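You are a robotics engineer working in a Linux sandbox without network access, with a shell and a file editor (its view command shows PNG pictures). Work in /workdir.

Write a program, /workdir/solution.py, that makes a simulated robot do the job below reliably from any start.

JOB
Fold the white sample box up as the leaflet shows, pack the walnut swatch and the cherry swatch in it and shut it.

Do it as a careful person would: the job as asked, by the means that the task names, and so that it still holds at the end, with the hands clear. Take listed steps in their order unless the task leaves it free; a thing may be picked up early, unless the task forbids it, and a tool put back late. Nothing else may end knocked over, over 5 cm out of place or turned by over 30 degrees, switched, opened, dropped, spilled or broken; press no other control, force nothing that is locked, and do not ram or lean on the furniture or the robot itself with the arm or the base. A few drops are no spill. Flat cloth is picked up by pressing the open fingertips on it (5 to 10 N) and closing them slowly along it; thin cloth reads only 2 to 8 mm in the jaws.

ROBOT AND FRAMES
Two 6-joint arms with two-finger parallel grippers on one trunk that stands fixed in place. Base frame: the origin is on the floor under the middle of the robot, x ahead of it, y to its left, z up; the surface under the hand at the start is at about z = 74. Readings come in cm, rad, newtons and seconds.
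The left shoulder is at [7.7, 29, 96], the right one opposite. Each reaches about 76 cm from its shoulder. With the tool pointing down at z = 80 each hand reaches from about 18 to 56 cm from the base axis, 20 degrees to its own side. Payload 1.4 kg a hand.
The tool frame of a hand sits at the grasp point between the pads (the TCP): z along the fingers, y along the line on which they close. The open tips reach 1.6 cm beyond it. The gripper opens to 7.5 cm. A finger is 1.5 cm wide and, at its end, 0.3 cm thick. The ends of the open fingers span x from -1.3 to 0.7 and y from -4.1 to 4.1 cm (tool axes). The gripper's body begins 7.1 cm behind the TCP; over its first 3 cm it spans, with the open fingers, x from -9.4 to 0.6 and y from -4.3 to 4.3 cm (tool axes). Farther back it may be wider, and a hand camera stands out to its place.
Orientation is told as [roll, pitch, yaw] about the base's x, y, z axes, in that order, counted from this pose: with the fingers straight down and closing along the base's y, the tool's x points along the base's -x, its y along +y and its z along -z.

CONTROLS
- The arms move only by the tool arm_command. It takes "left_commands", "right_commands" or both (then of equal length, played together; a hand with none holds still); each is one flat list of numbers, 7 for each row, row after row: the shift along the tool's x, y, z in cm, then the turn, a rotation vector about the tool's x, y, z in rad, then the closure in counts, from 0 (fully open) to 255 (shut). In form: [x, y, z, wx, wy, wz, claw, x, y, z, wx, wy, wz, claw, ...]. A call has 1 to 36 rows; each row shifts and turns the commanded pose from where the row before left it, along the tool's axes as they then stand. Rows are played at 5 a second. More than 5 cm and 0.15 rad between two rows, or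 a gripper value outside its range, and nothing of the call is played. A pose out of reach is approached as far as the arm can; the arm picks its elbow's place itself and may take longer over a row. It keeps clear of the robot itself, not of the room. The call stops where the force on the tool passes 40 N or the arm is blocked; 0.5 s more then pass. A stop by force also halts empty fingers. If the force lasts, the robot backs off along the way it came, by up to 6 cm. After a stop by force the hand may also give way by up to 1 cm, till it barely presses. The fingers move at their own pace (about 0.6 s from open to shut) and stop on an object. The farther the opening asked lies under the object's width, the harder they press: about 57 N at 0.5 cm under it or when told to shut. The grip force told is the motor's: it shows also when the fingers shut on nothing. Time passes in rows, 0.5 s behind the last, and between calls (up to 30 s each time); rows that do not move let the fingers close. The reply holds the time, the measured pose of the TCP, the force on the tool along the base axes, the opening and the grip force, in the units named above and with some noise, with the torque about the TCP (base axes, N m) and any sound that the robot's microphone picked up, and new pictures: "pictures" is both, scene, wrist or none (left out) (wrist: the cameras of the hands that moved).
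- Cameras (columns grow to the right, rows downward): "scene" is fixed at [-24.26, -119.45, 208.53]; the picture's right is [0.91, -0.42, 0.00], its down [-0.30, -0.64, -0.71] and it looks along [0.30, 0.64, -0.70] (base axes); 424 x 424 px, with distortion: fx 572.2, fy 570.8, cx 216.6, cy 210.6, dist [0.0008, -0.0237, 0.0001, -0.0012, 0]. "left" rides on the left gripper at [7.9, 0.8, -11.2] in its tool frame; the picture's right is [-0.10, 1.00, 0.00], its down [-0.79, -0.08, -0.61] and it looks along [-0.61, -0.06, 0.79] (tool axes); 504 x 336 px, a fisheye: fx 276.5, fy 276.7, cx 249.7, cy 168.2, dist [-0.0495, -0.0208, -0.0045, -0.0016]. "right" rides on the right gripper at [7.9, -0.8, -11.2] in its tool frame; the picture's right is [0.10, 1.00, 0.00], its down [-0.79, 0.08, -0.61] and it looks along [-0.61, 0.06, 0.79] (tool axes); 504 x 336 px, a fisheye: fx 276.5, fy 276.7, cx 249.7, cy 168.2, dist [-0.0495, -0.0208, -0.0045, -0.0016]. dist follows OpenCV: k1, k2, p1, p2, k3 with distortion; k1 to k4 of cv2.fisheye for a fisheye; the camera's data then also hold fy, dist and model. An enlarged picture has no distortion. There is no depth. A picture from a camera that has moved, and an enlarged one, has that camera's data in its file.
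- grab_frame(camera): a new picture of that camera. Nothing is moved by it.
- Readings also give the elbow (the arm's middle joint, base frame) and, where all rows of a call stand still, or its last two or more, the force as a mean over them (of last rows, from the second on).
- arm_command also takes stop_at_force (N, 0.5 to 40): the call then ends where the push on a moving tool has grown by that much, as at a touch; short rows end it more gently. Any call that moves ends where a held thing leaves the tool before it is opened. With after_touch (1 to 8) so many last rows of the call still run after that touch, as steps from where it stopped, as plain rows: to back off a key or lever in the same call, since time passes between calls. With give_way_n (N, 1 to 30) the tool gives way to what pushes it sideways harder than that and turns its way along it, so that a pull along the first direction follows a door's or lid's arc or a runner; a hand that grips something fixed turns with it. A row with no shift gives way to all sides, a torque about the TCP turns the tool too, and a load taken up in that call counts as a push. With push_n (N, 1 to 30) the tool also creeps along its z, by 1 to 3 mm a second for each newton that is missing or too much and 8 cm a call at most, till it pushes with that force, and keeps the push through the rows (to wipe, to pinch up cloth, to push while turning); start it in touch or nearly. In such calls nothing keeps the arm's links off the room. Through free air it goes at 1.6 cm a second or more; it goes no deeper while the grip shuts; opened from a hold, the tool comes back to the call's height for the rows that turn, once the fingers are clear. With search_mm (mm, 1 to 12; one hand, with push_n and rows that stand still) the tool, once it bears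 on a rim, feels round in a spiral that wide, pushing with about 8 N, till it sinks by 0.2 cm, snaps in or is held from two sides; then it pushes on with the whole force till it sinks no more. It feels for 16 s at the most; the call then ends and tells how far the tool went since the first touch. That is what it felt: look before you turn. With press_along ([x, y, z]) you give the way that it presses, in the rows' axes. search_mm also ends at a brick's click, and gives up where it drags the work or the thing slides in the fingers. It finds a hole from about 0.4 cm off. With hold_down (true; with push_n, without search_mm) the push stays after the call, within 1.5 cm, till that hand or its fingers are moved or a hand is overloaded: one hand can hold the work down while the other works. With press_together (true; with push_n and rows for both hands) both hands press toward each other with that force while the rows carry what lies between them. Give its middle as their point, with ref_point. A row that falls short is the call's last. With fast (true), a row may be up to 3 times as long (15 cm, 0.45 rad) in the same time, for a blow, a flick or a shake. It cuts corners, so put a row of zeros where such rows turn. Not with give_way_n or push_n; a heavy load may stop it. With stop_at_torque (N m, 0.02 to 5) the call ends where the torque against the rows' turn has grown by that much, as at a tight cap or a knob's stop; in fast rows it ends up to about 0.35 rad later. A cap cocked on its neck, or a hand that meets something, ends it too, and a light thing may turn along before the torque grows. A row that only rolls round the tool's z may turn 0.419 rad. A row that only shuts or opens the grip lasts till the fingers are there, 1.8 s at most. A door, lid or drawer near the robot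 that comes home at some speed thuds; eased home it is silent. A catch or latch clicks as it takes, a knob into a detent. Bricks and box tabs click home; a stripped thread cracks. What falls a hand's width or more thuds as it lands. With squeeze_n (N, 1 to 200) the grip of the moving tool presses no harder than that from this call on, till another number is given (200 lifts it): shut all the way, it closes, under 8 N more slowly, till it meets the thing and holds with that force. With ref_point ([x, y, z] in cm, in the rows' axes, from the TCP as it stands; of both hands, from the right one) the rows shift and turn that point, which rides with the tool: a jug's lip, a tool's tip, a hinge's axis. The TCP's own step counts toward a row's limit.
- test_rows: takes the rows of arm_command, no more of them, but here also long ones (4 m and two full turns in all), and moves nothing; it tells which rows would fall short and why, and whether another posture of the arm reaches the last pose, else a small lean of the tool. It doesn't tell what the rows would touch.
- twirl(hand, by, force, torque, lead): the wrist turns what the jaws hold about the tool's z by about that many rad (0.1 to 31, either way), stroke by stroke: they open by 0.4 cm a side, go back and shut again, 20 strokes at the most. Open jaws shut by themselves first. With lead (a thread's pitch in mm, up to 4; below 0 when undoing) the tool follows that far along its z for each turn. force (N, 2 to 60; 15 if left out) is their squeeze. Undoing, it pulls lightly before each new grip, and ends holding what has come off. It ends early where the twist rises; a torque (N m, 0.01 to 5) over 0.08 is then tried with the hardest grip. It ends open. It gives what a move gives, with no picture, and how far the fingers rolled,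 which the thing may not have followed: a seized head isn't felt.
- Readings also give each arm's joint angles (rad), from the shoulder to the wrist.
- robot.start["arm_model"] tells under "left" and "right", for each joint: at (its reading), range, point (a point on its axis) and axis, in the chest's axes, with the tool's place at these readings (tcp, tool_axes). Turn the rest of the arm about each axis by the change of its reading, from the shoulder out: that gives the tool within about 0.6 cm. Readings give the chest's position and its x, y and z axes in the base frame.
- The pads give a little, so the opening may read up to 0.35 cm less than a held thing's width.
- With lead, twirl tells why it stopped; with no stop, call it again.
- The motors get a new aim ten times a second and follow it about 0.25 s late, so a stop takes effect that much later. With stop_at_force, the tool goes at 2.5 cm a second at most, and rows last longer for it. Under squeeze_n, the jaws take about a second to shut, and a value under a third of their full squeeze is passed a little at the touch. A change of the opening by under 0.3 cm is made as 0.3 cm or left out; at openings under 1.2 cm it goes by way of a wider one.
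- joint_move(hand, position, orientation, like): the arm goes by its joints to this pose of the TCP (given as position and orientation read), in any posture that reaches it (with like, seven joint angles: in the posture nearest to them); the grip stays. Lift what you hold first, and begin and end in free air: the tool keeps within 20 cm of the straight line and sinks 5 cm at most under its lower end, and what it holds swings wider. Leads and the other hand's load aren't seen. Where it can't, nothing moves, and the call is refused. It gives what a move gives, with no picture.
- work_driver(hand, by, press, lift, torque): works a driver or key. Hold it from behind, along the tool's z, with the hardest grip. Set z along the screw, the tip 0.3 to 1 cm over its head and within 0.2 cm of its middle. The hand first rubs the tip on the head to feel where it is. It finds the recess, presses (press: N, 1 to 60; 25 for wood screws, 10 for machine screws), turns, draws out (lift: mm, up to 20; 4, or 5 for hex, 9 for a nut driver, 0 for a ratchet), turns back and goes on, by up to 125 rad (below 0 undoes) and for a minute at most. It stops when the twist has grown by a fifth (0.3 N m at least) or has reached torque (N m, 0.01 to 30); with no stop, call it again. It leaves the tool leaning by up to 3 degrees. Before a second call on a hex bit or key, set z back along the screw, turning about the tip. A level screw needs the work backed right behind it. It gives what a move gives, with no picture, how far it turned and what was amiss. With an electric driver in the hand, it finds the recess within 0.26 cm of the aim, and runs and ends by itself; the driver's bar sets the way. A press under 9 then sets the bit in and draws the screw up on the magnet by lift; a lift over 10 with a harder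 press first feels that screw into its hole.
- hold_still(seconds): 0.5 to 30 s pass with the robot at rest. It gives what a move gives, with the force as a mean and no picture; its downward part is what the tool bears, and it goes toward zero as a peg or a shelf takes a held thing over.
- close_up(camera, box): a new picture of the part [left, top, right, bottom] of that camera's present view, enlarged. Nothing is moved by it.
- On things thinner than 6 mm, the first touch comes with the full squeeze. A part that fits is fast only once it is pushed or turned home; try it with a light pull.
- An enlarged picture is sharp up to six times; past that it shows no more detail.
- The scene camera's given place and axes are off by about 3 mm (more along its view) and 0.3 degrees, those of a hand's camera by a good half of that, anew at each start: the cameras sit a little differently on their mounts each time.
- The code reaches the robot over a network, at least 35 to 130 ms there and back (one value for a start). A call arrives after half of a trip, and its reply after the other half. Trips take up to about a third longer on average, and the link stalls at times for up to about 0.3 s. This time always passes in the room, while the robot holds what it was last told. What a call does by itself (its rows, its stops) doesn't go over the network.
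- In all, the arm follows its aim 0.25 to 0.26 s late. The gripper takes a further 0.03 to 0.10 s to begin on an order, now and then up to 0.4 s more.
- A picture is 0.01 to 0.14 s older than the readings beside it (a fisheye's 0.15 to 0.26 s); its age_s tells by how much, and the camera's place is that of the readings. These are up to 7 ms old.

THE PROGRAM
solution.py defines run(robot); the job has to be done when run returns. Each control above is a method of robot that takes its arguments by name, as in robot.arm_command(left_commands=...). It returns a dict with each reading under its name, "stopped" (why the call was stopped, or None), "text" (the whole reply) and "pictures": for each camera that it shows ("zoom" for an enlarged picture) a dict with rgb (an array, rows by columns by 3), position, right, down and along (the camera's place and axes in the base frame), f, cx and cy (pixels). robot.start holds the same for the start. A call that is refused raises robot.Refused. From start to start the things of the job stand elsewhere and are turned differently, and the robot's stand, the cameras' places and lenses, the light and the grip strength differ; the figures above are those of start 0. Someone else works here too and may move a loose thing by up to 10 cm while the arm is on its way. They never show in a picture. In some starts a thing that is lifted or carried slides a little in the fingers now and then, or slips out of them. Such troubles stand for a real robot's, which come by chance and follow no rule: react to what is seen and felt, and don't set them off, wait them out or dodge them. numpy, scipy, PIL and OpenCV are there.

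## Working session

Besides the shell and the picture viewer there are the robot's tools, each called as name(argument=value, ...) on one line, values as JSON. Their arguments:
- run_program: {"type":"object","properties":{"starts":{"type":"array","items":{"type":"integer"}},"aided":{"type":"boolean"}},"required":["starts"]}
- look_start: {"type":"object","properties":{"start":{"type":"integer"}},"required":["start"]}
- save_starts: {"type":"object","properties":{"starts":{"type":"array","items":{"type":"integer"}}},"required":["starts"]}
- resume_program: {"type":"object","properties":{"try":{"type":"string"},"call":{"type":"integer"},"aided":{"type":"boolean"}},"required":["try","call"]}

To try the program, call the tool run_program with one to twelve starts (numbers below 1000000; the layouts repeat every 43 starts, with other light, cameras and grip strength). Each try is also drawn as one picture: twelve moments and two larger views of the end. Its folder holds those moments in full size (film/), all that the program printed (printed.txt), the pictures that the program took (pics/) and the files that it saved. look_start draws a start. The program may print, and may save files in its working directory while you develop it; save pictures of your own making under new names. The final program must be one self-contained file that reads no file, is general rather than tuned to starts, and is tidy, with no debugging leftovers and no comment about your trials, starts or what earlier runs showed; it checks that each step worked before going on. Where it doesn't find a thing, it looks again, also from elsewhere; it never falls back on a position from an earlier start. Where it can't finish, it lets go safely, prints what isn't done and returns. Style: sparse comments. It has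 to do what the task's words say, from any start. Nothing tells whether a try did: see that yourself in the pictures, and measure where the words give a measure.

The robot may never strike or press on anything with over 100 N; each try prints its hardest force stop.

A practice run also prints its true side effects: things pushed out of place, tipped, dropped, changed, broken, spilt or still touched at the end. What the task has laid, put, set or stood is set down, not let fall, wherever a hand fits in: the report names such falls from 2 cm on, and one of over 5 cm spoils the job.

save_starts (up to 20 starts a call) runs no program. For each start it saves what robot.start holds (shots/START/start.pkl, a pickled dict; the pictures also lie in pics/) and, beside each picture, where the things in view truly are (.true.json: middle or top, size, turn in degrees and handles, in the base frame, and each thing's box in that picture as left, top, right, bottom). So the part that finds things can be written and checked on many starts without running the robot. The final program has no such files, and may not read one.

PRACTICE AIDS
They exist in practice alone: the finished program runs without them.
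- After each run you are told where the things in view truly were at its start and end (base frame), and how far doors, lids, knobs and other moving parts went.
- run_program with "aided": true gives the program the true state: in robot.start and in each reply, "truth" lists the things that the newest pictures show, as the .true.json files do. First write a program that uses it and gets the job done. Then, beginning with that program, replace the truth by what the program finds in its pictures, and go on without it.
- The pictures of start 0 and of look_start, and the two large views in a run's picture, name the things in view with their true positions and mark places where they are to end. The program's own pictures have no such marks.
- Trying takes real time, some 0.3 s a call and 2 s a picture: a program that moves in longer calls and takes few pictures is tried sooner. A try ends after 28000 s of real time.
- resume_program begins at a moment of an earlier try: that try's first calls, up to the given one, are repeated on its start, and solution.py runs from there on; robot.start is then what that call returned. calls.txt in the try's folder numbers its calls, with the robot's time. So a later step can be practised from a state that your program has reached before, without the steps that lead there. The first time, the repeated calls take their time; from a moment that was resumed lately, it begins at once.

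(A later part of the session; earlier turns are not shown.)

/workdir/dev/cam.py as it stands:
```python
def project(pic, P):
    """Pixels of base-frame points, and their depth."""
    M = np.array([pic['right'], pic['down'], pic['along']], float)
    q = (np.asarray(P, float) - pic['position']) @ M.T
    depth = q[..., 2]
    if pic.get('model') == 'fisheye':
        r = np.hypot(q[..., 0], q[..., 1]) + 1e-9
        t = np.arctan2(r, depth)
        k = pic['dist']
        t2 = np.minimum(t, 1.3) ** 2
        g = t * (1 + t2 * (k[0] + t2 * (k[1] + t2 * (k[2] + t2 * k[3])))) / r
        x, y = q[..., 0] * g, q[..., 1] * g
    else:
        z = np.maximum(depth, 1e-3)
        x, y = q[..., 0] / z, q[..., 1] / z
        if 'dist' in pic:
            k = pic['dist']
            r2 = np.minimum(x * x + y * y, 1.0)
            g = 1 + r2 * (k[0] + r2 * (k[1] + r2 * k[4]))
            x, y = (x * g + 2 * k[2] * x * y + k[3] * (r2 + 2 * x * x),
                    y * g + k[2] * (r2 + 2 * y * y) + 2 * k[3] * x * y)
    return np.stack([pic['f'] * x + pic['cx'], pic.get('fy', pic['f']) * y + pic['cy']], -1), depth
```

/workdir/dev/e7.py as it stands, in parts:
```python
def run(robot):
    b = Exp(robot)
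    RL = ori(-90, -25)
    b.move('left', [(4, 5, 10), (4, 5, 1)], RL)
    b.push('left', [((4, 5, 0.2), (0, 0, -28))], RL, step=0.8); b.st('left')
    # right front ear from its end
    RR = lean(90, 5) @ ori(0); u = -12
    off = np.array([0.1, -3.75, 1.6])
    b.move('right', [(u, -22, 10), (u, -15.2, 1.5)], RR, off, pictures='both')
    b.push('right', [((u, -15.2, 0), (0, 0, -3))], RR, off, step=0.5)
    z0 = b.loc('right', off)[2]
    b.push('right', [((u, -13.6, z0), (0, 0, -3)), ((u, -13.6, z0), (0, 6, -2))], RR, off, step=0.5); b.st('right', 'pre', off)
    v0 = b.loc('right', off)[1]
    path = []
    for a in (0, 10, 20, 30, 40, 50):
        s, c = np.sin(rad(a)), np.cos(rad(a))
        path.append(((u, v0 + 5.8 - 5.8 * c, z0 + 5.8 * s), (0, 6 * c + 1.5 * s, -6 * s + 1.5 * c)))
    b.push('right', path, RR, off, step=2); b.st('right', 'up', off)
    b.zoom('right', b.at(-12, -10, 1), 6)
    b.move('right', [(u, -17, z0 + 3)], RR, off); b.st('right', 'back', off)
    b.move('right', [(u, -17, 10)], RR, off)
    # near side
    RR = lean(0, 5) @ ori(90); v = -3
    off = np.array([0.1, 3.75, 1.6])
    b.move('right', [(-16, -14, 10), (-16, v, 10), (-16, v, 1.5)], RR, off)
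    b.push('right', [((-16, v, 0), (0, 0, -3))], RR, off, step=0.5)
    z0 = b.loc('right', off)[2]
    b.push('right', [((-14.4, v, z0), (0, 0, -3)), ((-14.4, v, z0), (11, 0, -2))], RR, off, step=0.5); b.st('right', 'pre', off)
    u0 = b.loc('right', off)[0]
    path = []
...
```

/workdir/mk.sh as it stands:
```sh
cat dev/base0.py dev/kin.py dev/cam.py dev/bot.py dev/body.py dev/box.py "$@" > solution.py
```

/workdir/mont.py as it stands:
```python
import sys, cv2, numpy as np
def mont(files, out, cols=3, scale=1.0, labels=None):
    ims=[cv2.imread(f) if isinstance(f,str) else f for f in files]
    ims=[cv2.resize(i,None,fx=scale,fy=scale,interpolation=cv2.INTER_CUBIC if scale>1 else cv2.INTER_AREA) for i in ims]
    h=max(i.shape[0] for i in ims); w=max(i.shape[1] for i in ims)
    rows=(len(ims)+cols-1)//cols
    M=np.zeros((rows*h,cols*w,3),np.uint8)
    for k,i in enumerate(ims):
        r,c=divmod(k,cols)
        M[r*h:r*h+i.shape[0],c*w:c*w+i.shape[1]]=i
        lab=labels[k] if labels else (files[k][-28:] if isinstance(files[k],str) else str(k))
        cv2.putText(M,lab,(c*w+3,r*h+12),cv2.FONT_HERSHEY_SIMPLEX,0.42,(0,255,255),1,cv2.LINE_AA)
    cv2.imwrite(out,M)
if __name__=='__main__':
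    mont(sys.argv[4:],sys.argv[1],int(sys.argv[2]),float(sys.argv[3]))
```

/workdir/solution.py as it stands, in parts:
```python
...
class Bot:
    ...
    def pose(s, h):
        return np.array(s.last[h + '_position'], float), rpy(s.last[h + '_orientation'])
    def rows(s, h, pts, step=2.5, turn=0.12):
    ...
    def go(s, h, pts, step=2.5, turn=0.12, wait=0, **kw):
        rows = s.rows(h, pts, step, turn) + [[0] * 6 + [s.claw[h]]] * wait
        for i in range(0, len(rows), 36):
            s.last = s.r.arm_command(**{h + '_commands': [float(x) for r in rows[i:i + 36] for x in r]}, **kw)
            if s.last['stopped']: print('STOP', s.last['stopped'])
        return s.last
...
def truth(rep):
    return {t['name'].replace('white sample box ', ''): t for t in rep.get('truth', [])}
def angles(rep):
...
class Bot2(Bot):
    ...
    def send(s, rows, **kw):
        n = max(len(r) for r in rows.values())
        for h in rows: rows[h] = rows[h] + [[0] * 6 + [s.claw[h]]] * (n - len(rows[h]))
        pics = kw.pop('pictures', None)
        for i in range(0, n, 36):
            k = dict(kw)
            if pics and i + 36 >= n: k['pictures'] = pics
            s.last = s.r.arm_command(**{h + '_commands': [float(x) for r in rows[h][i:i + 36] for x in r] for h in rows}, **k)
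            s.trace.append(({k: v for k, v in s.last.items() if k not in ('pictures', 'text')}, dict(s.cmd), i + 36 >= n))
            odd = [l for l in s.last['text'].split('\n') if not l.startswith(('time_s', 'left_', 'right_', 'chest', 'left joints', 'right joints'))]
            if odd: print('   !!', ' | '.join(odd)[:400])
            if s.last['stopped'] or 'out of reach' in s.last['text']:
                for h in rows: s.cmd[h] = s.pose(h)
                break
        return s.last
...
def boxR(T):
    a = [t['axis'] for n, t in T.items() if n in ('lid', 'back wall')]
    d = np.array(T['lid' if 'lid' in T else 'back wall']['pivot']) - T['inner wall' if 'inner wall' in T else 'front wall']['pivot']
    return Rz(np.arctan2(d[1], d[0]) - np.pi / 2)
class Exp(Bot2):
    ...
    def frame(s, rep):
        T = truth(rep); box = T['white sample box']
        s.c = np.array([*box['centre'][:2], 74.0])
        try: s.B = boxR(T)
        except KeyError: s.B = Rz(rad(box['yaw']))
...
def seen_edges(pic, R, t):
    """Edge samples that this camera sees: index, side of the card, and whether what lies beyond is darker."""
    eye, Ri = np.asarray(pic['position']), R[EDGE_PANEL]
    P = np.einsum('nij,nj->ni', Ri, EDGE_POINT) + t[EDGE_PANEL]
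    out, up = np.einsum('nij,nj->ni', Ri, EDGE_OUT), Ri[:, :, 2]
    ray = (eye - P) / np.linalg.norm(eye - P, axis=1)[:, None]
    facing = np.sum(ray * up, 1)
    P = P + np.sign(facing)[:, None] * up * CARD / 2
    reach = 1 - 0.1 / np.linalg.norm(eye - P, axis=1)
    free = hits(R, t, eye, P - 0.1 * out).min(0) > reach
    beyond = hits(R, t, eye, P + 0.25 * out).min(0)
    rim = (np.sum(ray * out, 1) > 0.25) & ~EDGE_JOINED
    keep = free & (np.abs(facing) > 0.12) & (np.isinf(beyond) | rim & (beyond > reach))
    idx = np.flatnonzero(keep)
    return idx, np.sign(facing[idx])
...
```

```bash
cd /workdir
python3 - <<'E'
import json,glob,numpy as np,pickle
z=[];ch=[]
for s in range(40):
    d=json.load(open(glob.glob(f'shots/{s}/pics/*scene.true.json')[0]))
    d=d if isinstance(d,list) else d['things']
    z+= [t['foot_top_z'][0] for t in d if t['name']=='white sample box'][:1]
    st=pickle.load(open(f'shots/{s}/start.pkl','rb')); ch.append(st['chest position'])
print(set(z)); print(np.min(ch,0),np.max(ch,0)); print(list(st.keys()))
E
mkdir -p src && cat > src/00_head.py <<'E'
"""Folds the sample box from its flat blank, packs the two swatches and shuts the lid.

Lengths are in cm, forces in N. The box frame has its origin under the middle of the base, u towards
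the far side wall, v towards the lid and z up.
"""
import cv2
import numpy as np
from scipy.spatial.transform import Rotation

rad, deg, norm = np.radians, np.degrees, np.linalg.norm
U, V, Z = np.eye(3)
HANDS = ('left', 'right')


class Trouble(Exception):
    pass


def skew(a):
    return np.array([[0, -a[2], a[1]], [a[2], 0, -a[0]], [-a[1], a[0], 0]])


def rv(w):
    angle = norm(w)
    K = skew(np.asarray(w) / max(angle, 1e-12))
    return np.eye(3) + np.sin(angle) * K + (1 - np.cos(angle)) * K @ K


def rvec(R):
    return Rotation.from_matrix(R).as_rotvec()


def turn(axis, degrees):
    return rv(rad(degrees) * np.asarray(axis, float))


def cross(a, b):
    return a[..., [1, 2, 0]] * b[..., [2, 0, 1]] - a[..., [2, 0, 1]] * b[..., [1, 2, 0]]


def unit(a):
    return a / (norm(a, axis=-1, keepdims=True) + 1e-12)


def heading(degrees):
    return np.array([np.cos(rad(degrees)), np.sin(rad(degrees)), 0])


def down(yaw=0, lean=0, towards=0):
    """Tool pointing down with its body towards yaw, then leant so that the fingers point towards a heading."""
    return turn(heading(towards - 90), lean) @ turn(Z, yaw) @ np.diag([-1.0, 1.0, -1.0])


E
cat > src/10_blank.py <<'E'
# The blank

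CARD = 0.3


def mirrored(half):
    return half + [(-u, v) for u, v in half[::-1]]


def blank_panels():
    """name: parent, a point of the crease, the way the panel lies from it, its convex outlines."""
    tabs = [[(s * 3.9, -18.18), (s * 7.0, -18.18), (s * 7.2, -17.88), (s * 3.7, -17.88)] for s in (1, -1)]
    panels = {
        'base': (None, (0, 0), (1, 0), [mirrored([(9.65, -8.16), (9.65, 8.17)])]),
        'front': ('base', (0, -8.16), (0, -1), [mirrored([(9.8, -12.86), (9.8, -8.16)])]),
        'top': ('front', (0, -12.86), (0, -1), [mirrored([(9.45, -13.54), (9.45, -12.86)])]),
        'inner': ('top', (0, -13.54), (0, -1), [mirrored([(9.25, -17.88), (9.45, -13.54)])] + tabs),
        'back': ('base', (0, 8.17), (0, 1), [mirrored([(9.65, 8.17), (9.65, 12.87)])]),
        'lid': ('back', (0, 12.87), (0, 1), [mirrored([(9.2, 12.87), (9.2, 28.13)])]),
        'tuck': ('lid', (0, 28.13), (0, 1), [mirrored([(8.7, 28.13), (7.5, 32.0)])])}
    for s, at in ((1, 'far '), (-1, 'near ')):
        for name, parent, crease, way, shape in (
                ('side', 'base', (9.65, 0), (s, 0), [(9.65, -7.82), (14.37, -7.82), (14.37, 7.82), (9.65, 7.82)]),
                ('front ear', at + 'side', (0, -7.82), (0, -1),
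                 [(10.03, -7.82), (10.03, -13.64), (13.22, -13.64), (14.22, -11.6), (14.22, -7.82)]),
                ('back ear', at + 'side', (0, 7.82), (0, 1),
                 [(10.03, 7.82), (14.22, 7.82), (14.22, 11.3), (13.22, 13.3), (10.03, 13.3)]),
                ('wing', 'lid', (9.2, 0), (s, 0),
                 [(9.2, 13.45), (9.95, 13.65), (10.75, 14.15), (11.5, 15.0), (12.3, 16.15), (13.1, 17.8), (13.1, 26.0),
                  (9.2, 27.45)])):
            panels[at + name] = (parent, (s * crease[0], crease[1]), way, [[(s * u, v) for u, v in shape]])
    return panels


def borders(shape):
    """Start, direction, length and outward normal of each side of a convex outline."""
    start = np.array(shape, float)
    step = np.roll(start, -1, 0) - start
    out = unit(step)[:, ::-1] * [1, -1]
    return start, unit(step), norm(step, axis=1), out * np.sign(out[0] @ (start[0] - start.mean(0)))


BLANK = blank_panels()
NAMES = list(BLANK)
PIECES = [(i, *borders(shape)) for i, name in enumerate(NAMES) for shape in BLANK[name][3]]
CREASE = np.array([[*BLANK[name][1], CARD / 2] for name in NAMES])
WAY = np.array([[*BLANK[name][2], 0.0] for name in NAMES])
HINGE = cross(WAY, Z)
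PARENT = [None] + [NAMES.index(BLANK[name][0]) for name in NAMES[1:]]


def carried():
    """[i, j] tells whether panel j swings with the crease of panel i."""
    below = np.eye(len(NAMES), dtype=bool)
    for i in range(len(NAMES) - 1, 0, -1):
        below[PARENT[i]] |= below[i]
    return below


def outline(step=0.4):
    """Samples along all borders: panel, point, outward normal, and whether the border is a crease."""
    rows = []
    for i, *sides in PIECES:
        for start, way, length, out in zip(*sides):
            n = max(1, int(length / step))
            for p in start + ((np.arange(n) + 0.5) / n * length)[:, None] * way:
                joined = any(np.all(np.sum((p + 0.05 * out - a) * o, 1) < 0.02) for _, a, _, _, o in PIECES)
                rows.append([i, *p, CARD / 2, *out, 0, joined])
    rows = np.array(rows)
    return rows[:, 0].astype(int), rows[:, 1:4], rows[:, 4:7], rows[:, 7] > 0


CARRIED = carried()
EDGE_PANEL, EDGE_POINT, EDGE_OUT, EDGE_JOINED = outline()


class Shape:
    """The blank with its base at (B, c) and its creases at the given angles."""

    def __init__(self, B, c, angles):
        self.R, self.t = np.empty((len(NAMES), 3, 3)), np.empty((len(NAMES), 3))
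        self.R[0], self.t[0] = B, c
        for i in range(1, len(NAMES)):
            j = PARENT[i]
            self.R[i] = self.R[j] @ rv(angles[i] * HINGE[i])
            self.t[i] = self.t[j] + (self.R[j] - self.R[i]) @ CREASE[i]

    def at(self, name, u, v, z=CARD / 2):
        i = NAMES.index(name)
        return self.R[i] @ [u, v, z] + self.t[i]

    def axes(self, name):
        return self.R[NAMES.index(name)]

    def edge(self, idx, face):
        """Points on one face of the card, and the outward and face normals there."""
        R = self.R[EDGE_PANEL[idx]]
        local = EDGE_POINT[idx] + np.multiply.outer(face, Z) * CARD / 2
        return (np.einsum('nij,nj->ni', R, local) + self.t[EDGE_PANEL[idx]],
                np.einsum('nij,nj->ni', R, EDGE_OUT[idx]), R[:, :, 2])

    def hit(self, eye, points):
        """Share of the way from the eye to each point at which the ray first meets the card."""
        first = np.full(len(points), np.inf)
        for i, start, _, _, out in PIECES:
            e, d = (eye - self.t[i]) @ self.R[i], (points - eye) @ self.R[i]
            for z in (0, CARD):
                s = (z - e[2]) / np.where(np.abs(d[:, 2]) < 1e-9, 1e-9, d[:, 2])
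                inside = ((e[:2] + s[:, None] * d[:, :2]) @ out.T < np.sum(start * out, 1)).all(1)
                first = np.where(inside & (s > 0), np.minimum(first, s), first)
        return first

    def seen(self, eye):
        """Border samples in sight that have something darker beyond them, and the face turned to the eye."""
        idx = np.arange(len(EDGE_POINT))
        middle, out, up = self.edge(idx, 0 * idx)
        ray = unit(eye - middle)
        facing = np.sum(ray * up, 1)
        P = self.edge(idx, np.sign(facing))[0]
        near = 1 - 0.1 / norm(eye - P, axis=1)
        beyond = self.hit(eye, P + 0.25 * out)
        rim = (np.sum(ray * out, 1) > 0.25) & ~EDGE_JOINED & (beyond > near)
        keep = (self.hit(eye, P - 0.1 * out) > near) & (np.abs(facing) > 0.12) & (np.isinf(beyond) | rim)
        return idx[keep], np.sign(facing[keep])

    def gap(self, balls, skip=()):
        """Least distance from any of the balls to the card."""
        best = np.inf
        for i, start, _, _, out in PIECES:
            if NAMES[i] not in skip:
                p = (balls[:, :3] - self.t[i]) @ self.R[i]
                beside = np.maximum((p[:, :2] @ out.T - np.sum(start * out, 1)).max(1), 0)
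                best = min(best, (np.hypot(beside, p[:, 2] - CARD / 2) - CARD / 2 - balls[:, 3]).min())
        return best


E
cat > src/20_arm.py <<'E'
# The arms

SERVO = np.array([80, 80, 80, 10, 10, 10]) * 100.0  # N cm per rad
FLEX = rad([0.12, 0.05, 0.05, 0.3, 0.35, 0.5]) / 100  # rad per N cm
OPEN = 7.5
TIP = np.array([0.15, 0, 1.6])


def hand_balls(width):
    """Balls (x, y, z, r) that cover a hand in its tool frame."""
    balls = []
    for s in (-1, 1):
        for t in np.linspace(0, 1, 6):
            balls.append((0.4 + 0.3 * t, s * (width / 2 + 0.1 + 1.5 * t), 1.3 - 6.4 * t, 0.35 + 0.7 * t))
            balls.append((-0.2 - 6.7 * t, s * (width / 2 + 0.1 + 1.8 * t), 1.3 - 5.9 * t, 0.35 + 0.8 * t))
    balls += [(x, y, -6.9, 1.1) for x in (-9.2, -4.4, 0.4) for y in (-5.7, -1.9, 1.9, 5.7)]
    balls += [(-4.4, 0, z, 3.0) for z in (-11, -14, -16.5)]
    balls += [(3.5, 0, -12.2, 1.2), (6.3, 0, -12.2, 1.2), (9.3, 0, -11.9, 2.3)]
    return np.array(balls)


def read_pose(reply, hand):
    R = Rotation.from_euler('xyz', reply[hand + '_orientation']).as_matrix() @ down()
    return np.array(reply[hand + '_position'], float), R


class Arm:
    """Kinematics and state of one arm. Joint angles are true ones: the reading plus self.offset."""

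    def __init__(self, start, hand):
        model = start['arm_model'][hand]
        chest, origin = np.array(start['chest axes'], float).T, np.array(start['chest position'], float)
        self.hand = hand
        self.side = 1 if hand == 'left' else -1
        self.joints = [i for i, a in enumerate(model['axis']) if norm(a) > 0.5]
        self.home, self.range = np.array(model['at'])[self.joints], np.array(model['range'])[self.joints]
        self.point = np.array(model['point'])[self.joints] @ chest.T + origin
        self.axis = unit(np.array(model['axis'])[self.joints] @ chest.T)
        self.K = np.array([skew(a) for a in self.axis])
        self.tcp = chest @ model['tcp'] + origin
        self.tool = Rotation.from_matrix(chest @ np.array(model['tool_axes']).T).as_matrix()
        self.offset, self.claw, self.sizes = np.zeros(6), 0, {}
        self.read(start)
        self.aim, self.aim_pose = self.reading, read_pose(start, hand)

    def read(self, reply):
        self.reading = np.array(reply[self.hand + '_joint angles'])[self.joints]
        self.width = reply[self.hand + '_gripper_width']
        self.force = np.array(reply[self.hand + '_wrist_force'])

    @property
    def q(self):
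        return self.reading + self.offset - (self.aim - self.reading) * SERVO * FLEX

    def fk(self, q):
        d = (q - self.home)[:, None, None]
        steps = np.eye(3) + np.sin(d) * self.K + (1 - np.cos(d)) * (self.K @ self.K)
        R, t = np.eye(3), np.zeros(3)
        points, axes = np.empty((6, 3)), np.empty((6, 3))
        for i in range(6):
            points[i], axes[i] = R @ self.point[i] + t, R @ self.axis[i]
            R = R @ steps[i]
            t = points[i] - R @ self.point[i]
        return R @ self.tcp + t, R @ self.tool, points, axes

    def where(self, point=TIP):
        p, R = self.fk(self.q)[:2]
        return p + R @ point

    def ik(self, p, R, q=None):
        if q is None:
            q = self.home.copy()
            q[0] = -np.arctan2(*(p - self.point[0])[1::-1])
            q[5] = rvec(self.fk(q * [1, 1, 1, 1, 1, 0])[1].T @ R)[2] * (self.axis[5] @ self.tool[:, 2])
        for _ in range(30):
            at, A, points, axes = self.fk(q)
            error = np.r_[p - at, 20 * rvec(R @ A.T)]
            if error @ error < 1e-4:
                return q
            J = np.vstack([cross(axes, at - points).T, 20 * axes.T])
            step = np.linalg.solve(J.T @ J + 0.3 * np.eye(6), J.T @ error)
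            q = q + step * min(1, 0.5 / np.abs(step).max())
        return None

    def margin(self, q):
        """Distance in rad to the nearest joint limit."""
        if q is None:
            return -1.0
        return min((q - self.offset - self.range[:, 0]).min(), (self.range[:, 1] - q + self.offset).min())

    def loaded(self, q, loads):
        """The angles to aim at, so that the arm stands at q while it exerts these (point, force) loads."""
        _, _, points, axes = self.fk(q)
        return q + sum(cross(axes, at - points) @ force for at, force in loads) * (1 / SERVO + FLEX)

    def balls(self, q, width=None):
        p, R, points, axes = self.fk(q)
        width = round(self.width if width is None else width, 1)
        if width not in self.sizes:
            self.sizes[width] = hand_balls(width)
        hand = self.sizes[width]
        knee = points[2] - 5.8 * cross(axes[2], unit(points[3] - points[2]))
        out = points[4] - points[5]
        motor = points[4] + 3.1 * unit(out - axes[5] * (out @ axes[5]))
        parts = [np.column_stack([hand[:, :3] @ R.T + p, hand[:, 3]])]
        for a, b, n, r in ((points[3], motor, 3, 3.8), (knee, points[3], 7, 4.3), (points[2], knee, 2, 4.5)):
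            parts.append(np.column_stack([a + np.arange(n)[:, None] / (n - 1) * (b - a), np.full(n, r)]))
        return np.vstack(parts)


def ball_gap(A, B):
    return (norm(A[:, None, :3] - B[None, :, :3], axis=2) - A[:, None, 3] - B[None, :, 3]).min()


def block_gap(balls, middle, half, R=np.eye(3)):
    outside = np.maximum(np.abs((balls[:, :3] - middle) @ R) - half, 0)
    return (norm(outside, axis=1) - balls[:, 3]).min()


E
cat > src/30_see.py <<'E'
# Pictures

class View:
    """An undistorted picture with its camera."""

    def __init__(self, picture):
        self.rgb, self.f = picture['rgb'], picture['f']
        self.centre = np.array([picture['cx'], picture['cy']])
        self.eye = np.array(picture['position'], float)
        self.M = np.array([picture['right'], picture['down'], picture['along']], float).T
        soft = cv2.GaussianBlur(self.rgb, (0, 0), 1.5).astype(np.float32)
        top, low = soft.max(2), soft.min(2)
        dark = ((top < 0.45 * np.percentile(top, 90)) & (top - low < 0.25 * top + 6)).astype(np.uint8)
        square = np.ones((7, 7), np.uint8)
        self.hidden = cv2.dilate(cv2.morphologyEx(dark, cv2.MORPH_OPEN, square), square) > 0
        tone = cv2.GaussianBlur(np.log(self.rgb[..., 2].astype(np.float32) + 25), (0, 0), 0.8)
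        self.tone = np.where(self.hidden, np.nan, tone).astype(np.float32)

    def project(self, points):
        local = (points - self.eye) @ self.M
        return self.f * local[..., :2] / np.maximum(local[..., 2:], 1e-3) + self.centre, local[..., 2]

    def slope(self, points, normals):
        """How far each point's image moves along its normal, per cm that the point moves."""
        local = (points - self.eye) @ self.M
        depth = np.maximum(local[:, 2:], 1e-3)
        return np.column_stack([normals, -np.sum(normals * local[:, :2] / depth, 1)]) @ self.M.T * self.f / depth

    def across(self, shape, idx, face):
        """Border samples that lie in the picture: index, face, point, pixel and outward normal in the picture."""
        P, out, up = shape.edge(idx, face)
        uv, depth = self.project(P)
        normal = unit(self.project(P + 0.05 * cross(up, out))[0] - uv)[:, ::-1] * [1, -1]
        normal *= np.sign(np.sum(normal * (self.project(P + 0.05 * out)[0] - uv), 1))[:, None]
        ok = (depth > 4) & (uv > 3).all(1) & (uv < np.array(self.rgb.shape[1::-1]) - 3).all(1)
        return idx[ok], face[ok], P[ok], uv[ok], normal[ok]

    def edges(self, uv, normal, reach):
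        """Offset and strength of the likeliest fall from light to dark along each normal."""
        steps = np.arange(-np.ceil(reach.max()) - 1.5, np.ceil(reach.max()) + 1.6, 0.5)
        line = sample(self.tone, uv[:, None] + steps[None, :, None] * normal[:, None])
        fall = np.nan_to_num(line[:, :-4] - line[:, 4:])
        before, here, after, steps = fall[:, :-2], fall[:, 1:-1], fall[:, 2:], steps[3:-3]
        peak = (here >= before) & (here > after) & (before > 0) & (after > 0) & (np.abs(steps) <= reach[:, None])
        score = np.where(peak, np.minimum(here, 0.25) * np.exp(-0.5 * (steps / reach[:, None]) ** 2), 0)
        best = np.arange(len(uv)), score.argmax(1)
        bend = np.minimum(before[best] - 2 * here[best] + after[best], -1e-6)
        return steps[best[1]] + 0.25 * (before[best] - after[best]) / bend, score[best] / 0.25


def sample(image, uv):
    return cv2.remap(image, np.asarray(uv, np.float32), None, cv2.INTER_LINEAR, borderValue=np.nan)


class Tracker:
    """Kalman filter over the box's place, its creases, and each arm's joint offsets and camera mount."""
    SHIFT, TURN, FOLD = slice(0, 3), slice(3, 6), slice(6, 6 + len(NAMES))

    def __init__(self, arms, table):
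        self.arms, self.first = arms, {h: self.FOLD.stop + 18 * i for i, h in enumerate(HANDS)}
        self.x = np.zeros(self.FOLD.stop + 36)
        self.x[2] = table
        arm = np.r_[rad([1, 1, 1, 1.5, 1.5, 2]), np.zeros(6), [0.15] * 3, rad([0.2] * 3)]
        self.C = np.diag(np.r_[2, 2, 0.2, 0, 0, 0.1, np.zeros(len(NAMES)), arm, arm] ** 2)

    def doubt(self, index, sigma, value=None):
        """Forget what is known of these states."""
        self.C[index, :], self.C[:, index] = 0, 0
        where = np.arange(len(self.x))[index]
        self.C[where, where] = np.square(sigma)
        if value is not None:
            self.x[index] = value

    def may_have_moved(self, shift, degrees):
        self.C[[0, 1, 5], [0, 1, 5]] += np.square([shift, shift, rad(degrees)])

    def expect(self, name, degrees, sigma=0.0):
        self.doubt(self.FOLD.start + NAMES.index(name), rad(sigma), rad(degrees))

    def angle(self, name):
        return deg(self.x[self.FOLD][NAMES.index(name)])

    def spread(self, name):
        return deg(np.sqrt(np.diag(self.C)[self.FOLD][NAMES.index(name)]))

    def shape(self, x=None, folds=()):
        x = self.x if x is None else x
        angles = x[self.FOLD].copy()
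        for name, degrees in dict(folds).items():
            angles[NAMES.index(name)] = rad(degrees)
        return Shape(rv(x[3:6] * [1, 1, 0]) @ rv(x[5] * Z), x[:3], angles)

    def place(self, view, arm, x):
        """Put the view's camera where the state says it is; returns the twists that would move it."""
        own = x[self.first[arm.hand]:][:18]
        p, R, points, axes = arm.fk(arm.q - arm.offset + own[:6] + own[6:12])
        view.eye, view.M = p + R @ (view.mount[0] + own[12:15]), R @ rv(own[15:]) @ view.mount[1]
        joints = np.column_stack([axes, cross(points, axes)])
        return np.vstack([joints, joints, np.column_stack([np.zeros((3, 3)), R.T]),
                          np.column_stack([R.T, cross(view.eye, R.T)])])

    def jacobian(self, view, arm, x, shape, idx, P, normal):
        twists = np.zeros((len(x), 6))
        twists[self.first[arm.hand]:][:18] = -self.place(view, arm, x)
        twists[self.SHIFT, 3:] = np.eye(3)
        twists[self.TURN] = np.column_stack([np.eye(3), cross(x[:3], np.eye(3))])
        hinges = np.einsum('nij,nj->ni', shape.R, HINGE)
        twists[self.FOLD] = np.column_stack([hinges, cross(np.einsum('nij,nj->ni', shape.R, CREASE) + shape.t, hinges)])
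        slope = view.slope(P, normal)
        J = np.column_stack([cross(P, slope), slope]) @ twists.T
        J[:, self.FOLD] *= CARRIED[:, EDGE_PANEL[idx]].T
        return J, norm(slope, axis=1)

    def fit(self, view, arm):
        """Match the blank's borders to a hand's picture; returns the share of them that was found."""
        self.doubt(slice(self.first[arm.hand] + 6, self.first[arm.hand] + 12), rad(0.25), 0)
        x, C = self.x.copy(), self.C
        for share in (1, 0.7, 0.45, 0.25, 0.12, 0.05, 0, 0):
            shape = self.shape(x)
            self.place(view, arm, x)
            idx, face, P, uv, normal = view.across(shape, *shape.seen(view.eye))
            if len(idx) < 10:
                return 0.0
            J, scale = self.jacobian(view, arm, x, shape, idx, P, normal)
            noise = np.hypot(0.4, 0.05 * scale)
            wide = np.sqrt(np.sum(J @ (share ** 2 * self.C + C * (share < 0.3)) * J, 1))
            reach = np.minimum(2.5 * wide + 4 * noise, 45)
            offset, strength = view.edges(uv, normal, reach)
            rest, sigma = offset, np.maximum(reach / 4, noise)
            for _ in range(4):
                weight = (strength > 0.25) / (8 * sigma ** 2 + 8 * rest ** 2)
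                A = J.T @ (weight[:, None] * J)
                C = self.C @ np.linalg.inv(np.eye(len(x)) + A @ self.C)
                step = self.x - x + C @ (J.T @ (weight * offset) + A @ (x - self.x))
                rest = offset - J @ step
            x = x + step
        self.x, self.C = x, (C + C.T) / 2
        self.place(view, arm, x)
        for hand, a in self.arms.items():
            own = x[self.first[hand]:]
            a.offset = own[:6] + own[6:12]
        shown = np.isfinite(sample(view.tone, uv[None])[0])
        view.matched = idx[shown], ((strength > 0.25) & (np.abs(rest) < 2.5 * noise))[shown]
        return view.matched[1].mean() if shown.any() else 0.0


E
cat > src/40_cell.py <<'E'
# Moving and looking

PLATFORM = np.array([3.65, 0, 82.15]), np.array([13.65, 45, 4.35])
WIDE = [20, 0, 484, 335]


class Cell:
    """The robot with what it knows of the table."""

    def __init__(self, robot):
        self.robot, self.reply = robot, robot.start
        self.arms = {hand: Arm(robot.start, hand) for hand in HANDS}
        self.box = Tracker(self.arms, 74.0)
        self.things = {}
        self.heard = ''
        self.random = np.random.default_rng(0)

    @property
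    def table(self):
        return self.box.x[2]

    def other(self, arm):
        return self.arms['right' if arm.hand == 'left' else 'left']

    def take(self, reply):
        self.reply = reply
        self.heard += reply['text']
        for arm in self.arms.values():
            arm.read(reply)

    def rows(self, arm, path, pace):
        """Rows, with the aim after each, for a path of (joint angles, opening or None)."""
        rows, aim, (p, R), claw = [], arm.aim, arm.aim_pose, arm.claw
        for goal, width in path:
            goal, start, first = goal - arm.offset, aim, claw
            last = claw if width is None else 255 * np.clip(1 - width / OPEN, 0, 1)
            ends = [arm.fk(start + f * (goal - start))[:2] for f in np.linspace(0, 1, 5)]
            length = max(max(norm(b[0] - a[0]) / pace, norm(rvec(a[1].T @ b[1])) / min(0.13, pace / 20))
                         for a, b in zip(ends, ends[1:]))
            n = max(1, int(np.ceil(4 * length)))
            for f in np.arange(1, n + 1) / n:
                aim, claw = start + f * (goal - start), first + f * (last - first)
                to, To = arm.fk(aim)[:2]
                rows.append(([*R.T @ (to - p), *rvec(R.T @ To), round(claw)], aim, (to, To)))
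                p, R = to, To
        return rows

    def play(self, paths, pace=4.0, wait=0, **options):
        """Move the arms along their paths together; False if the robot stopped on the way."""
        rows = {arm: self.rows(arm, path, pace) for arm, path in paths.items()}
        n = max(map(len, rows.values())) + wait
        for r in rows.values():
            r += [([0] * 6 + r[-1][0][6:], *r[-1][1:])] * (n - len(r))
        for i in range(0, n, 36):
            commands = {a.hand + '_commands': [float(x) for row in r[i:i + 36] for x in row[0]] for a, r in rows.items()}
            self.take(self.robot.arm_command(**commands, **options))
            short = 'out of reach' in self.reply['text']
            for arm, r in rows.items():
                row, arm.aim, arm.aim_pose = r[i:i + 36][-1]
                arm.claw = row[6]
                if self.reply['stopped'] or short:
                    arm.aim, arm.aim_pose = arm.reading, read_pose(self.reply, arm.hand)
            if self.reply['stopped'] or short:
                return False
        return True

    def grip(self, arm, width, wait=2, **options):
        return self.play({arm: [(arm.aim + arm.offset, width)]}, wait=wait, **options)

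    def room(self, arm, q, width=None, other=None):
        """Clearance of an arm from the robot itself and from the things that stay where they are."""
        balls = arm.balls(q, width)
        gaps = [block_gap(balls, *PLATFORM) - 0.5] + [block_gap(balls, *b) - 0.5 for b in self.things.values()]
        if other is not None:
            gaps.append(ball_gap(balls, other) - 0.5)
        return min(gaps)

    def other_balls(self, arm):
        other = self.other(arm)
        return np.vstack([other.balls(other.q), other.balls(other.aim + other.offset)])

    def route(self, arm, goal, width):
        """A path in joint space that keeps clear of everything, or None."""
        shape, other, start = self.box.shape(), self.other_balls(arm), arm.aim + arm.offset

        def gap(q):
            balls = np.vstack([arm.balls(q, w) for w in {round(arm.width), round(width)}])
            return min(self.room(arm, q, max(width, arm.width), other) + 1, shape.gap(balls),
                       (balls[:, 2] - balls[:, 3]).min() - self.table)

        ends = [(q, gap(q) - 0.2, min(arm.margin(q) - 0.001, 0.05)) for q in (start, goal)]

        def slack(q):
            if arm.margin(q) < min(m for _, _, m in ends):
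                return -1
            return gap(q) - min(2.0, *(g + 4 * norm(q - end) for end, g, _ in ends))

        def free(a, b):
            length, gone = norm((b - a) * [55, 55, 45, 28, 24, 12]) + 1e-6, 0
            while gone < length:
                s = slack(a + (b - a) * gone / length)
                if s < 0:
                    return False
                gone += max(0.7, s + 0.7)
            return slack(b) >= 0

        def raised(q, height):
            p, R = arm.fk(q)[:2]
            return arm.ik(p + height * Z, R, q)

        if free(start, goal):
            return [goal]
        trees = [[(start, None)], [(goal, None)]]
        seeds = [(k, raised(q, h)) for h in (4, 8, 14) for k, q in enumerate((start, goal))]
        for i in range(500):
            k, q = seeds[i] if i < len(seeds) else (i % 2, None)
            if q is None:
                q = start + self.random.random() * (goal - start) + self.random.normal(0, 0.15 + i / 600, 6)
            near = min(trees[k], key=lambda n: norm(n[0] - q))
            if not free(near[0], q):
                continue
            trees[k].append((q, near))
            across = min(trees[1 - k], key=lambda n: norm(n[0] - q))
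            if free(q, across[0]):
                halves = [[], []]
                for half, node in ((halves[k], trees[k][-1]), (halves[1 - k], across)):
                    while node:
                        half.append(node[0])
                        node = node[1]
                path, short = halves[0][::-1] + halves[1], []
                while len(path) > 1:
                    j = next(j for j in range(len(path) - 1, 0, -1) if j == 1 or free(path[0], path[j]))
                    path = path[j:]
                    short.append(path[0])
                return short
        return None

    def travel(self, arm, goal, width=None, wait=1):
        path = self.route(arm, goal, arm.width if width is None else width)
        if path is None:
            raise Trouble(f'no free way for the {arm.hand} arm')
        if not self.play({arm: [(q, width) for q in path]}, wait=wait):
            raise Trouble(f'the {arm.hand} arm was stopped on its way')

    def settle(self, arm, q, within=0.2):
        """Work off what joint friction leaves of a move in free air."""
        goal = arm.fk(q)
        for _ in range(4):
            if norm(arm.where() - goal[0] - goal[1] @ TIP) < within:
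                return
            self.play({arm: [(arm.aim + arm.offset + q - arm.q, None)]}, wait=1)

    def snap(self, arm, box=WIDE):
        view = View(self.robot.close_up(camera=arm.hand, box=box)['pictures']['zoom'])
        p, R = read_pose(self.reply, arm.hand)
        view.mount = R.T @ (view.eye - p), R.T @ view.M
        self.box.place(view, arm, self.box.x)
        return view

    def look(self, arm, box=WIDE):
        return self.box.fit(self.snap(arm, box), arm)


E
cat > dev/dbg.py <<'E'
import pickle, os, sys, time
np.set_printoptions(precision=2, suppress=True, linewidth=170)
SHORT = {'left side': 'near side', 'right side': 'far side', 'left front ear': 'near front ear', 'right front ear': 'far front ear',
         'left back ear': 'near back ear', 'right back ear': 'far back ear', 'front wall': 'front', 'wall top': 'top', 'inner wall': 'inner',
         'back wall': 'back', 'lid': 'lid', 'lid flap': 'tuck', 'left lid wing': 'near wing', 'right lid wing': 'far wing'}
ABBR = {n: ''.join(w[0] for w in n.split()).upper() if ' ' in n else n for n in NAMES}
def truth(rep): return {t['name'].replace('white sample box ', ''): t for t in rep.get('truth', [])}
def true_angles(rep): return {SHORT[n]: t['now'] for n, t in truth(rep).items() if n in SHORT}
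class Counted:
    def __init__(s, robot, n=0): s.r = robot; s.n = n; s.start = robot.start; s.Refused = robot.Refused
    def __getattr__(s, k):
        f = getattr(s.r, k)
        def g(*a, **kw):
            s.n += 1; rep = f(*a, **kw)
            if k == 'arm_command':
                odd = [l for l in rep['text'].split('\n') if not l.startswith(('time_s', 'left_', 'right_', 'chest', 'left joints', 'right joints'))]
                if odd: log('   !!', ' | '.join(odd)[:300])
            return rep
        return g
def log(*a):
    with open('log.txt', 'a') as f: print(*a, file=f)
def local(c, p): s = c.box.shape(); return s.R[0].T @ (p - s.t[0])
def st(c, tag='', arm=None, point=TIP):
    t = truth(c.reply).get('white sample box'); T = true_angles(c.reply)
    a = ' '.join('%s=%.0f' % (ABBR[k], T[k]) for k in NAMES if k in T and abs(T[k]) > 1.5)
    s = ''
    if arm: s = '%s %s w%.2f F%s' % (arm.hand[0], local(c, arm.where(point)).round(1), arm.width, np.round(c.box.shape().R[0].T @ arm.force).astype(int))
    log('#%d' % c.robot.n, tag, s, a, t and (*t['centre'], t['yaw'], t['tilt']))
def cheat(c, angles=True):
    """Take the box state from the truth."""
    T = truth(c.reply); t = T['white sample box']
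    c.box.x[:2] = t['centre'][:2]
    if abs(deg(c.box.x[5]) - t['yaw']) > 0.6: c.box.x[5] = rad(t['yaw'])
    if angles:
        for k, v in true_angles(c.reply).items(): c.box.x[6 + NAMES.index(k)] = rad(v)
def draw(c, view, name=None):
    im = view.rgb[..., ::-1].copy(); shape = c.box.shape()
    idx, face, P, uv, n = view.across(shape, *shape.seen(view.eye))
    good = dict(zip(*view.matched)) if hasattr(view, 'matched') else {}
    for i, p in zip(idx, uv): cv2.circle(im, tuple(int(v * 16) for v in p), 14, (0, 200, 0) if good.get(i) else (0, 0, 255), -1, cv2.LINE_AA, 4)
    if name: cv2.imwrite(name, im)
    return im
def keep(c, name):
    r = c.robot; c.robot = None; c.n = r.n
    pickle.dump(c.__dict__ | {'arms': {h: a.__dict__ for h, a in c.arms.items()}, 'box': {k: v for k, v in c.box.__dict__.items() if k != 'arms'}}, open('state_%d.pkl' % r.n, 'wb'))
    c.robot = r; log('KEEP', name, 'call', r.n)
def restore(path, robot=None, cls=None):
    d = pickle.load(open(path, 'rb')); cls = cls or Cell
    c = cls.__new__(cls); c.__dict__.update(d); c.arms = {}
    for h, v in d['arms'].items(): a = Arm.__new__(Arm); a.__dict__.update(v); c.arms[h] = a
    c.box = Tracker.__new__(Tracker); c.box.__dict__.update(d['box']); c.box.arms = c.arms
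    if robot: c.robot = Counted(robot, d['n']); c.take(robot.start)
    return c
def side_shot(c, P, r=8):
    pic = c.scene; M = np.array([pic['right'], pic['down'], pic['along']]); q = M @ (P - pic['position'])
    u, v, w = pic['f'] * q[0] / q[2] + pic['cx'], pic['f'] * q[1] / q[2] + pic['cy'], r * pic['f'] / q[2]
    c.robot.close_up(camera='scene', box=[int(max(0, u - w)), int(max(0, v - w)), int(min(424, u + w)), int(min(424, v + w))])
def begin(robot, cls=None):
    c = (cls or Cell)(Counted(robot)); c.scene = {k: v for k, v in robot.start['pictures']['scene'].items() if k != 'rgb'}
    cheat(c); return c
def park(c, arm):
    c.travel(arm, arm.ik(np.array([28, 46 * arm.side, 92.]), down(0)))
def calibrate(c):
    S = c.box.shape()
    for h in HANDS:
        arm = c.arms[h]; park(c, c.other(arm))
        for u, v, z, yaw, lean, to in ((2, 4, 16, 0, 15, 0), (-2, -4, 10, -90, 20, -90), (-6, 6, 8, 50, 25, 0), (0, 2, 12, -45, 0, 0)):
            s = arm.side
            q = arm.ik(S.at('base', u, v * s, z), down(yaw * s, lean, to * s))
            if arm.margin(q) < 0.05 or c.room(arm, q, None, c.other_balls(arm)) < 1: log('skip'); continue
            c.travel(arm, q, wait=2); t = time.time(); sh = c.look(arm)
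            log(h, '%.2f' % sh, c.box.x[:3], deg(c.box.x[5]).round(2), deg(arm.offset), '%.1fs' % (time.time() - t))
E
echo 'cat src/[0-8]*.py dev/dbg.py "$@" > solution.py' > mk.sh
cat > dev/env.py <<'E'
import glob, json
for f in sorted(glob.glob('/workdir/src/[0-8]*.py')) + ['/workdir/dev/dbg.py']: exec(compile(open(f).read(), f, 'exec'))
from mont import mont
def loadpic(png):
    d=json.load(open(png[:-4]+'.json')); d={k:(np.array(v) if isinstance(v,list) else v) for k,v in d.items()}
    d['rgb']=cv2.imread(png)[...,::-1].copy(); return d
E
cat > dev/e10.py <<'E'
def run(robot):
    c = begin(robot)
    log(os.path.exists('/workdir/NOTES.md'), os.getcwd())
    calibrate(c); st(c); keep(c, 'calibrated')
E
sh mk.sh dev/e10.py; python3 - <<'E'
exec(open('dev/env.py').read())
stt=pickle.load(open('shots/11/start.pkl','rb'))
for h in HANDS:
    a=Arm(stt,h)
    for yaw in (-140,-90,0,60,90,140):
        t=time.time(); q=a.ik(np.array([40,5,80.]),down(yaw,20,0)); print(h,yaw,q,round(a.margin(q),2),'%.1fms'%(1000*(time.time()-t)))
print(down(0,20,0)[:,2], down(90)[:,0])
E
```

```text
{74.0}
[-2.000e-02 -2.000e-02  9.598e+01] [2.000e-02 3.000e-02 9.603e+01]
['stopped', 'text', 'time_s', 'left_position', 'left_orientation', 'left_wrist_force', 'left_moment', 'left_gripper_width', 'left_grip_force', 'left_joint angles', 'left_elbow', 'right_position', 'right_orientation', 'right_wrist_force', 'right_moment', 'right_gripper_width', 'right_grip_force', 'right_joint angles', 'right_elbow', 'chest position', 'chest axes', 'pictures', 'arm_model']
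left -140 [ 0.84  0.58  1.93  0.39  1.83 -1.64] 0.42 1.3ms
left -90 [ 0.8   0.66  1.75  0.49  1.82 -0.8 ] 1.05 0.9ms
left 0 [0.66 0.62 1.74 0.5  1.78 0.63] 1.04 0.8ms
left 60 [0.61 0.52 1.96 0.38 1.77 1.63] 0.43 0.8ms
left 90 [0.63 0.47 2.06 0.32 1.77 2.17] -0.11 0.8ms
left 140 [0.72 0.47 2.14 0.27 1.8  3.14] -1.08 0.9ms
right -140 [0.91 0.69 1.75 0.49 1.84 3.32] -1.26 1.3ms
right -90 [0.82 0.68 1.7  0.52 1.82 2.36] -0.3 1.3ms
right 0 [0.82 0.87 1.29 0.74 1.82 0.79] 0.8 1.2ms
right 60 [ 0.91  0.96  1.16  0.8   1.84 -0.17] 0.73 1.3ms
right 90 [ 0.95  0.94  1.23  0.77  1.85 -0.65] 0.77 1.3ms
right 140 [0.98 0.84 1.46 0.64 1.86 4.79] -2.74 1.4ms
[ 0.34  0.   -0.94] [-0. -1.  0.]
```

run_program(starts=[11], aided=true)

```text
start 11: the program ran to its end; ended at 25 s after 12 calls; force stops 0; side effects: none; picture: runs/016_start11/film.png
truly, at the start (base frame, cm): white sample box middle [41.9, 12.7, 74.1], turned -3.0 degrees; walnut swatch middle [37.3, -25.7, 74.8], turned -38.0 degrees; white sample box inside top [41.9, 12.9, 74.3], turned -3.0 degrees; cherry swatch middle [58.8, -20.7, 74.8], turned 63.0 degrees; white sample box left side middle [29.9, 13.2, 74.1], turned to 0.0 degrees (shut 90.0, open 0.0); white sample box left front ear middle [29.5, 2.5, 74.1], turned to -0.0 degrees (shut 90.0, open 0.0); white sample box left back ear middle [30.4, 23.7, 74.1], turned to 0.0 degrees (shut 90.0, open 0.0); white sample box front wall middle [41.5, 2.2, 74.1], turned to -0.0 degrees (shut 90.0, open 0.0); white sample box back wall middle [42.4, 23.2, 74.1], turned to -0.0 degrees (shut 90.0, open 0.0); white sample box wall top middle [41.3, -0.5, 74.1], turned to -0.0 degrees (shut 90.0, open 0.0); white sample box inner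 wall middle [41.2, -3.2, 74.1], turned to 0.0 degrees (shut 90.0, open 0.0); white sample box left lid wing middle [31.9, 34.0, 74.1], turned to 0.0 degrees (shut 90.0, open 0.0); white sample box right side middle [53.9, 12.1, 74.1], turned to 0.0 degrees (shut 90.0, open 0.0); white sample box lid middle [42.8, 33.2, 74.1], turned to 0.0 degrees (shut 90.0, open 0.0); white sample box right front ear middle [53.4, 1.4, 74.1], turned to -0.0 degrees (shut 90.0, open 0.0); white sample box right back ear middle [54.4, 22.6, 74.1], turned to 0.0 degrees (shut 90.0, open 0.0)
truly, at the end (base frame, cm): white sample box middle [41.9, 12.7, 74.1], turned -3.0 degrees; walnut swatch middle [37.3, -25.7, 74.8], turned -38.0 degrees; white sample box inside top [41.9, 12.9, 74.3], turned -3.0 degrees; cherry swatch middle [58.8, -20.7, 74.8], turned 63.0 degrees; white sample box left front ear middle [29.5, 2.5, 74.1], turned to -0.0 degrees (shut 90.0, open 0.0); white sample box front wall middle [41.5, 2.2, 74.1], turned to -0.0 degrees (shut 90.0, open 0.0); white sample box wall top middle [41.3, -0.5, 74.1], turned to -0.0 degrees (shut 90.0, open 0.0); white sample box left side middle [29.9, 13.2, 74.1], turned to 0.0 degrees (shut 90.0, open 0.0); white sample box inner wall middle [41.2, -3.2, 74.1], turned to 0.0 degrees (shut 90.0, open 0.0); white sample box left back ear middle [30.4, 23.7, 74.1], turned to 0.0 degrees (shut 90.0, open 0.0); white sample box back wall middle [42.4, 23.2, 74.1], turned to -0.0 degrees (shut 90.0, open 0.0); white sample box right front ear middle [53.4, 1.4, 74.1], turned to -0.0 degrees (shut 90.0, open 0.0); white sample box right side middle [53.9, 12.1, 74.1], turned to 0.0 degrees (shut 90.0, open 0.0); white sample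 box left lid wing middle [31.9, 34.0, 74.1], turned to 0.0 degrees (shut 90.0, open 0.0); white sample box lid flap middle [43.3, 42.7, 74.1], turned to 0.0 degrees (shut 90.0, open 0.0); white sample box right back ear middle [54.4, 22.6, 74.1], turned to 0.0 degrees (shut 90.0, open 0.0)
truly, parts that move: white sample box left side turns from 90 (shut) to 0 (open) degrees: 0 at the start, 0 to 0 on the way, 0 at the end; white sample box left front ear turns from 90 (shut) to 0 (open) degrees: -0 at the start, -0 to -0 on the way, -0 at the end; white sample box left back ear turns from 90 (shut) to 0 (open) degrees: 0 at the start, 0 to 0 on the way, 0 at the end; white sample box front wall turns from 90 (shut) to 0 (open) degrees: -0 at the start, -0 to -0 on the way, -0 at the end; white sample box back wall turns from 90 (shut) to 0 (open) degrees: -0 at the start, -0 to -0 on the way, -0 at the end; white sample box wall top turns from 90 (shut) to 0 (open) degrees: -0 at the start, -0 to -0 on the way, -0 at the end; white sample box inner wall turns from 90 (shut) to 0 (open) degrees: 0 at the start, 0 to 0 on the way, 0 at the end; white sample box left lid wing turns from 90 (shut) to 0 (open) degrees: 0 at the start, 0 to 0 on the way, 0 at the end
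```

```bash
cd /workdir && cat runs/016_start11/log.txt; ls runs/016_start11; tail -3 runs/016_start11/calls.txt
```

```text
True /workdir/runs/016_start11
left 0.99 [42.49 12.08 74.01] 0.33 [ 0.05  0.11  0.14 -0.   -0.95 -0.05] 1.9s
left 0.98 [42.06 12.17 74.05] -1.81 [-0.23  0.2   0.08 -0.15 -0.93 -1.99] 2.3s
left 0.95 [42.01 12.26 74.05] -1.86 [ 0.13  0.1   0.03  0.06 -1.33 -2.19] 2.2s
left 0.99 [41.99 12.18 74.06] -2.22 [-0.16  0.09 -0.03 -0.02 -1.48 -2.25] 2.1s
skip
skip
right 0.93 [41.84 12.07 74.07] -2.66 [-0.83  0.49  0.51  0.8   0.76 -1.65] 1.7s
skip
#12    (41.9, 12.7, 74.1, -3.0, 0)
KEEP calibrated call 12
calls.txt
film
film.png
log.txt
pics
printed.txt
solution.py
state_12.pkl
10 20.0 s arm_command
11 24.4 s arm_command
12 24.5 s close_up
```

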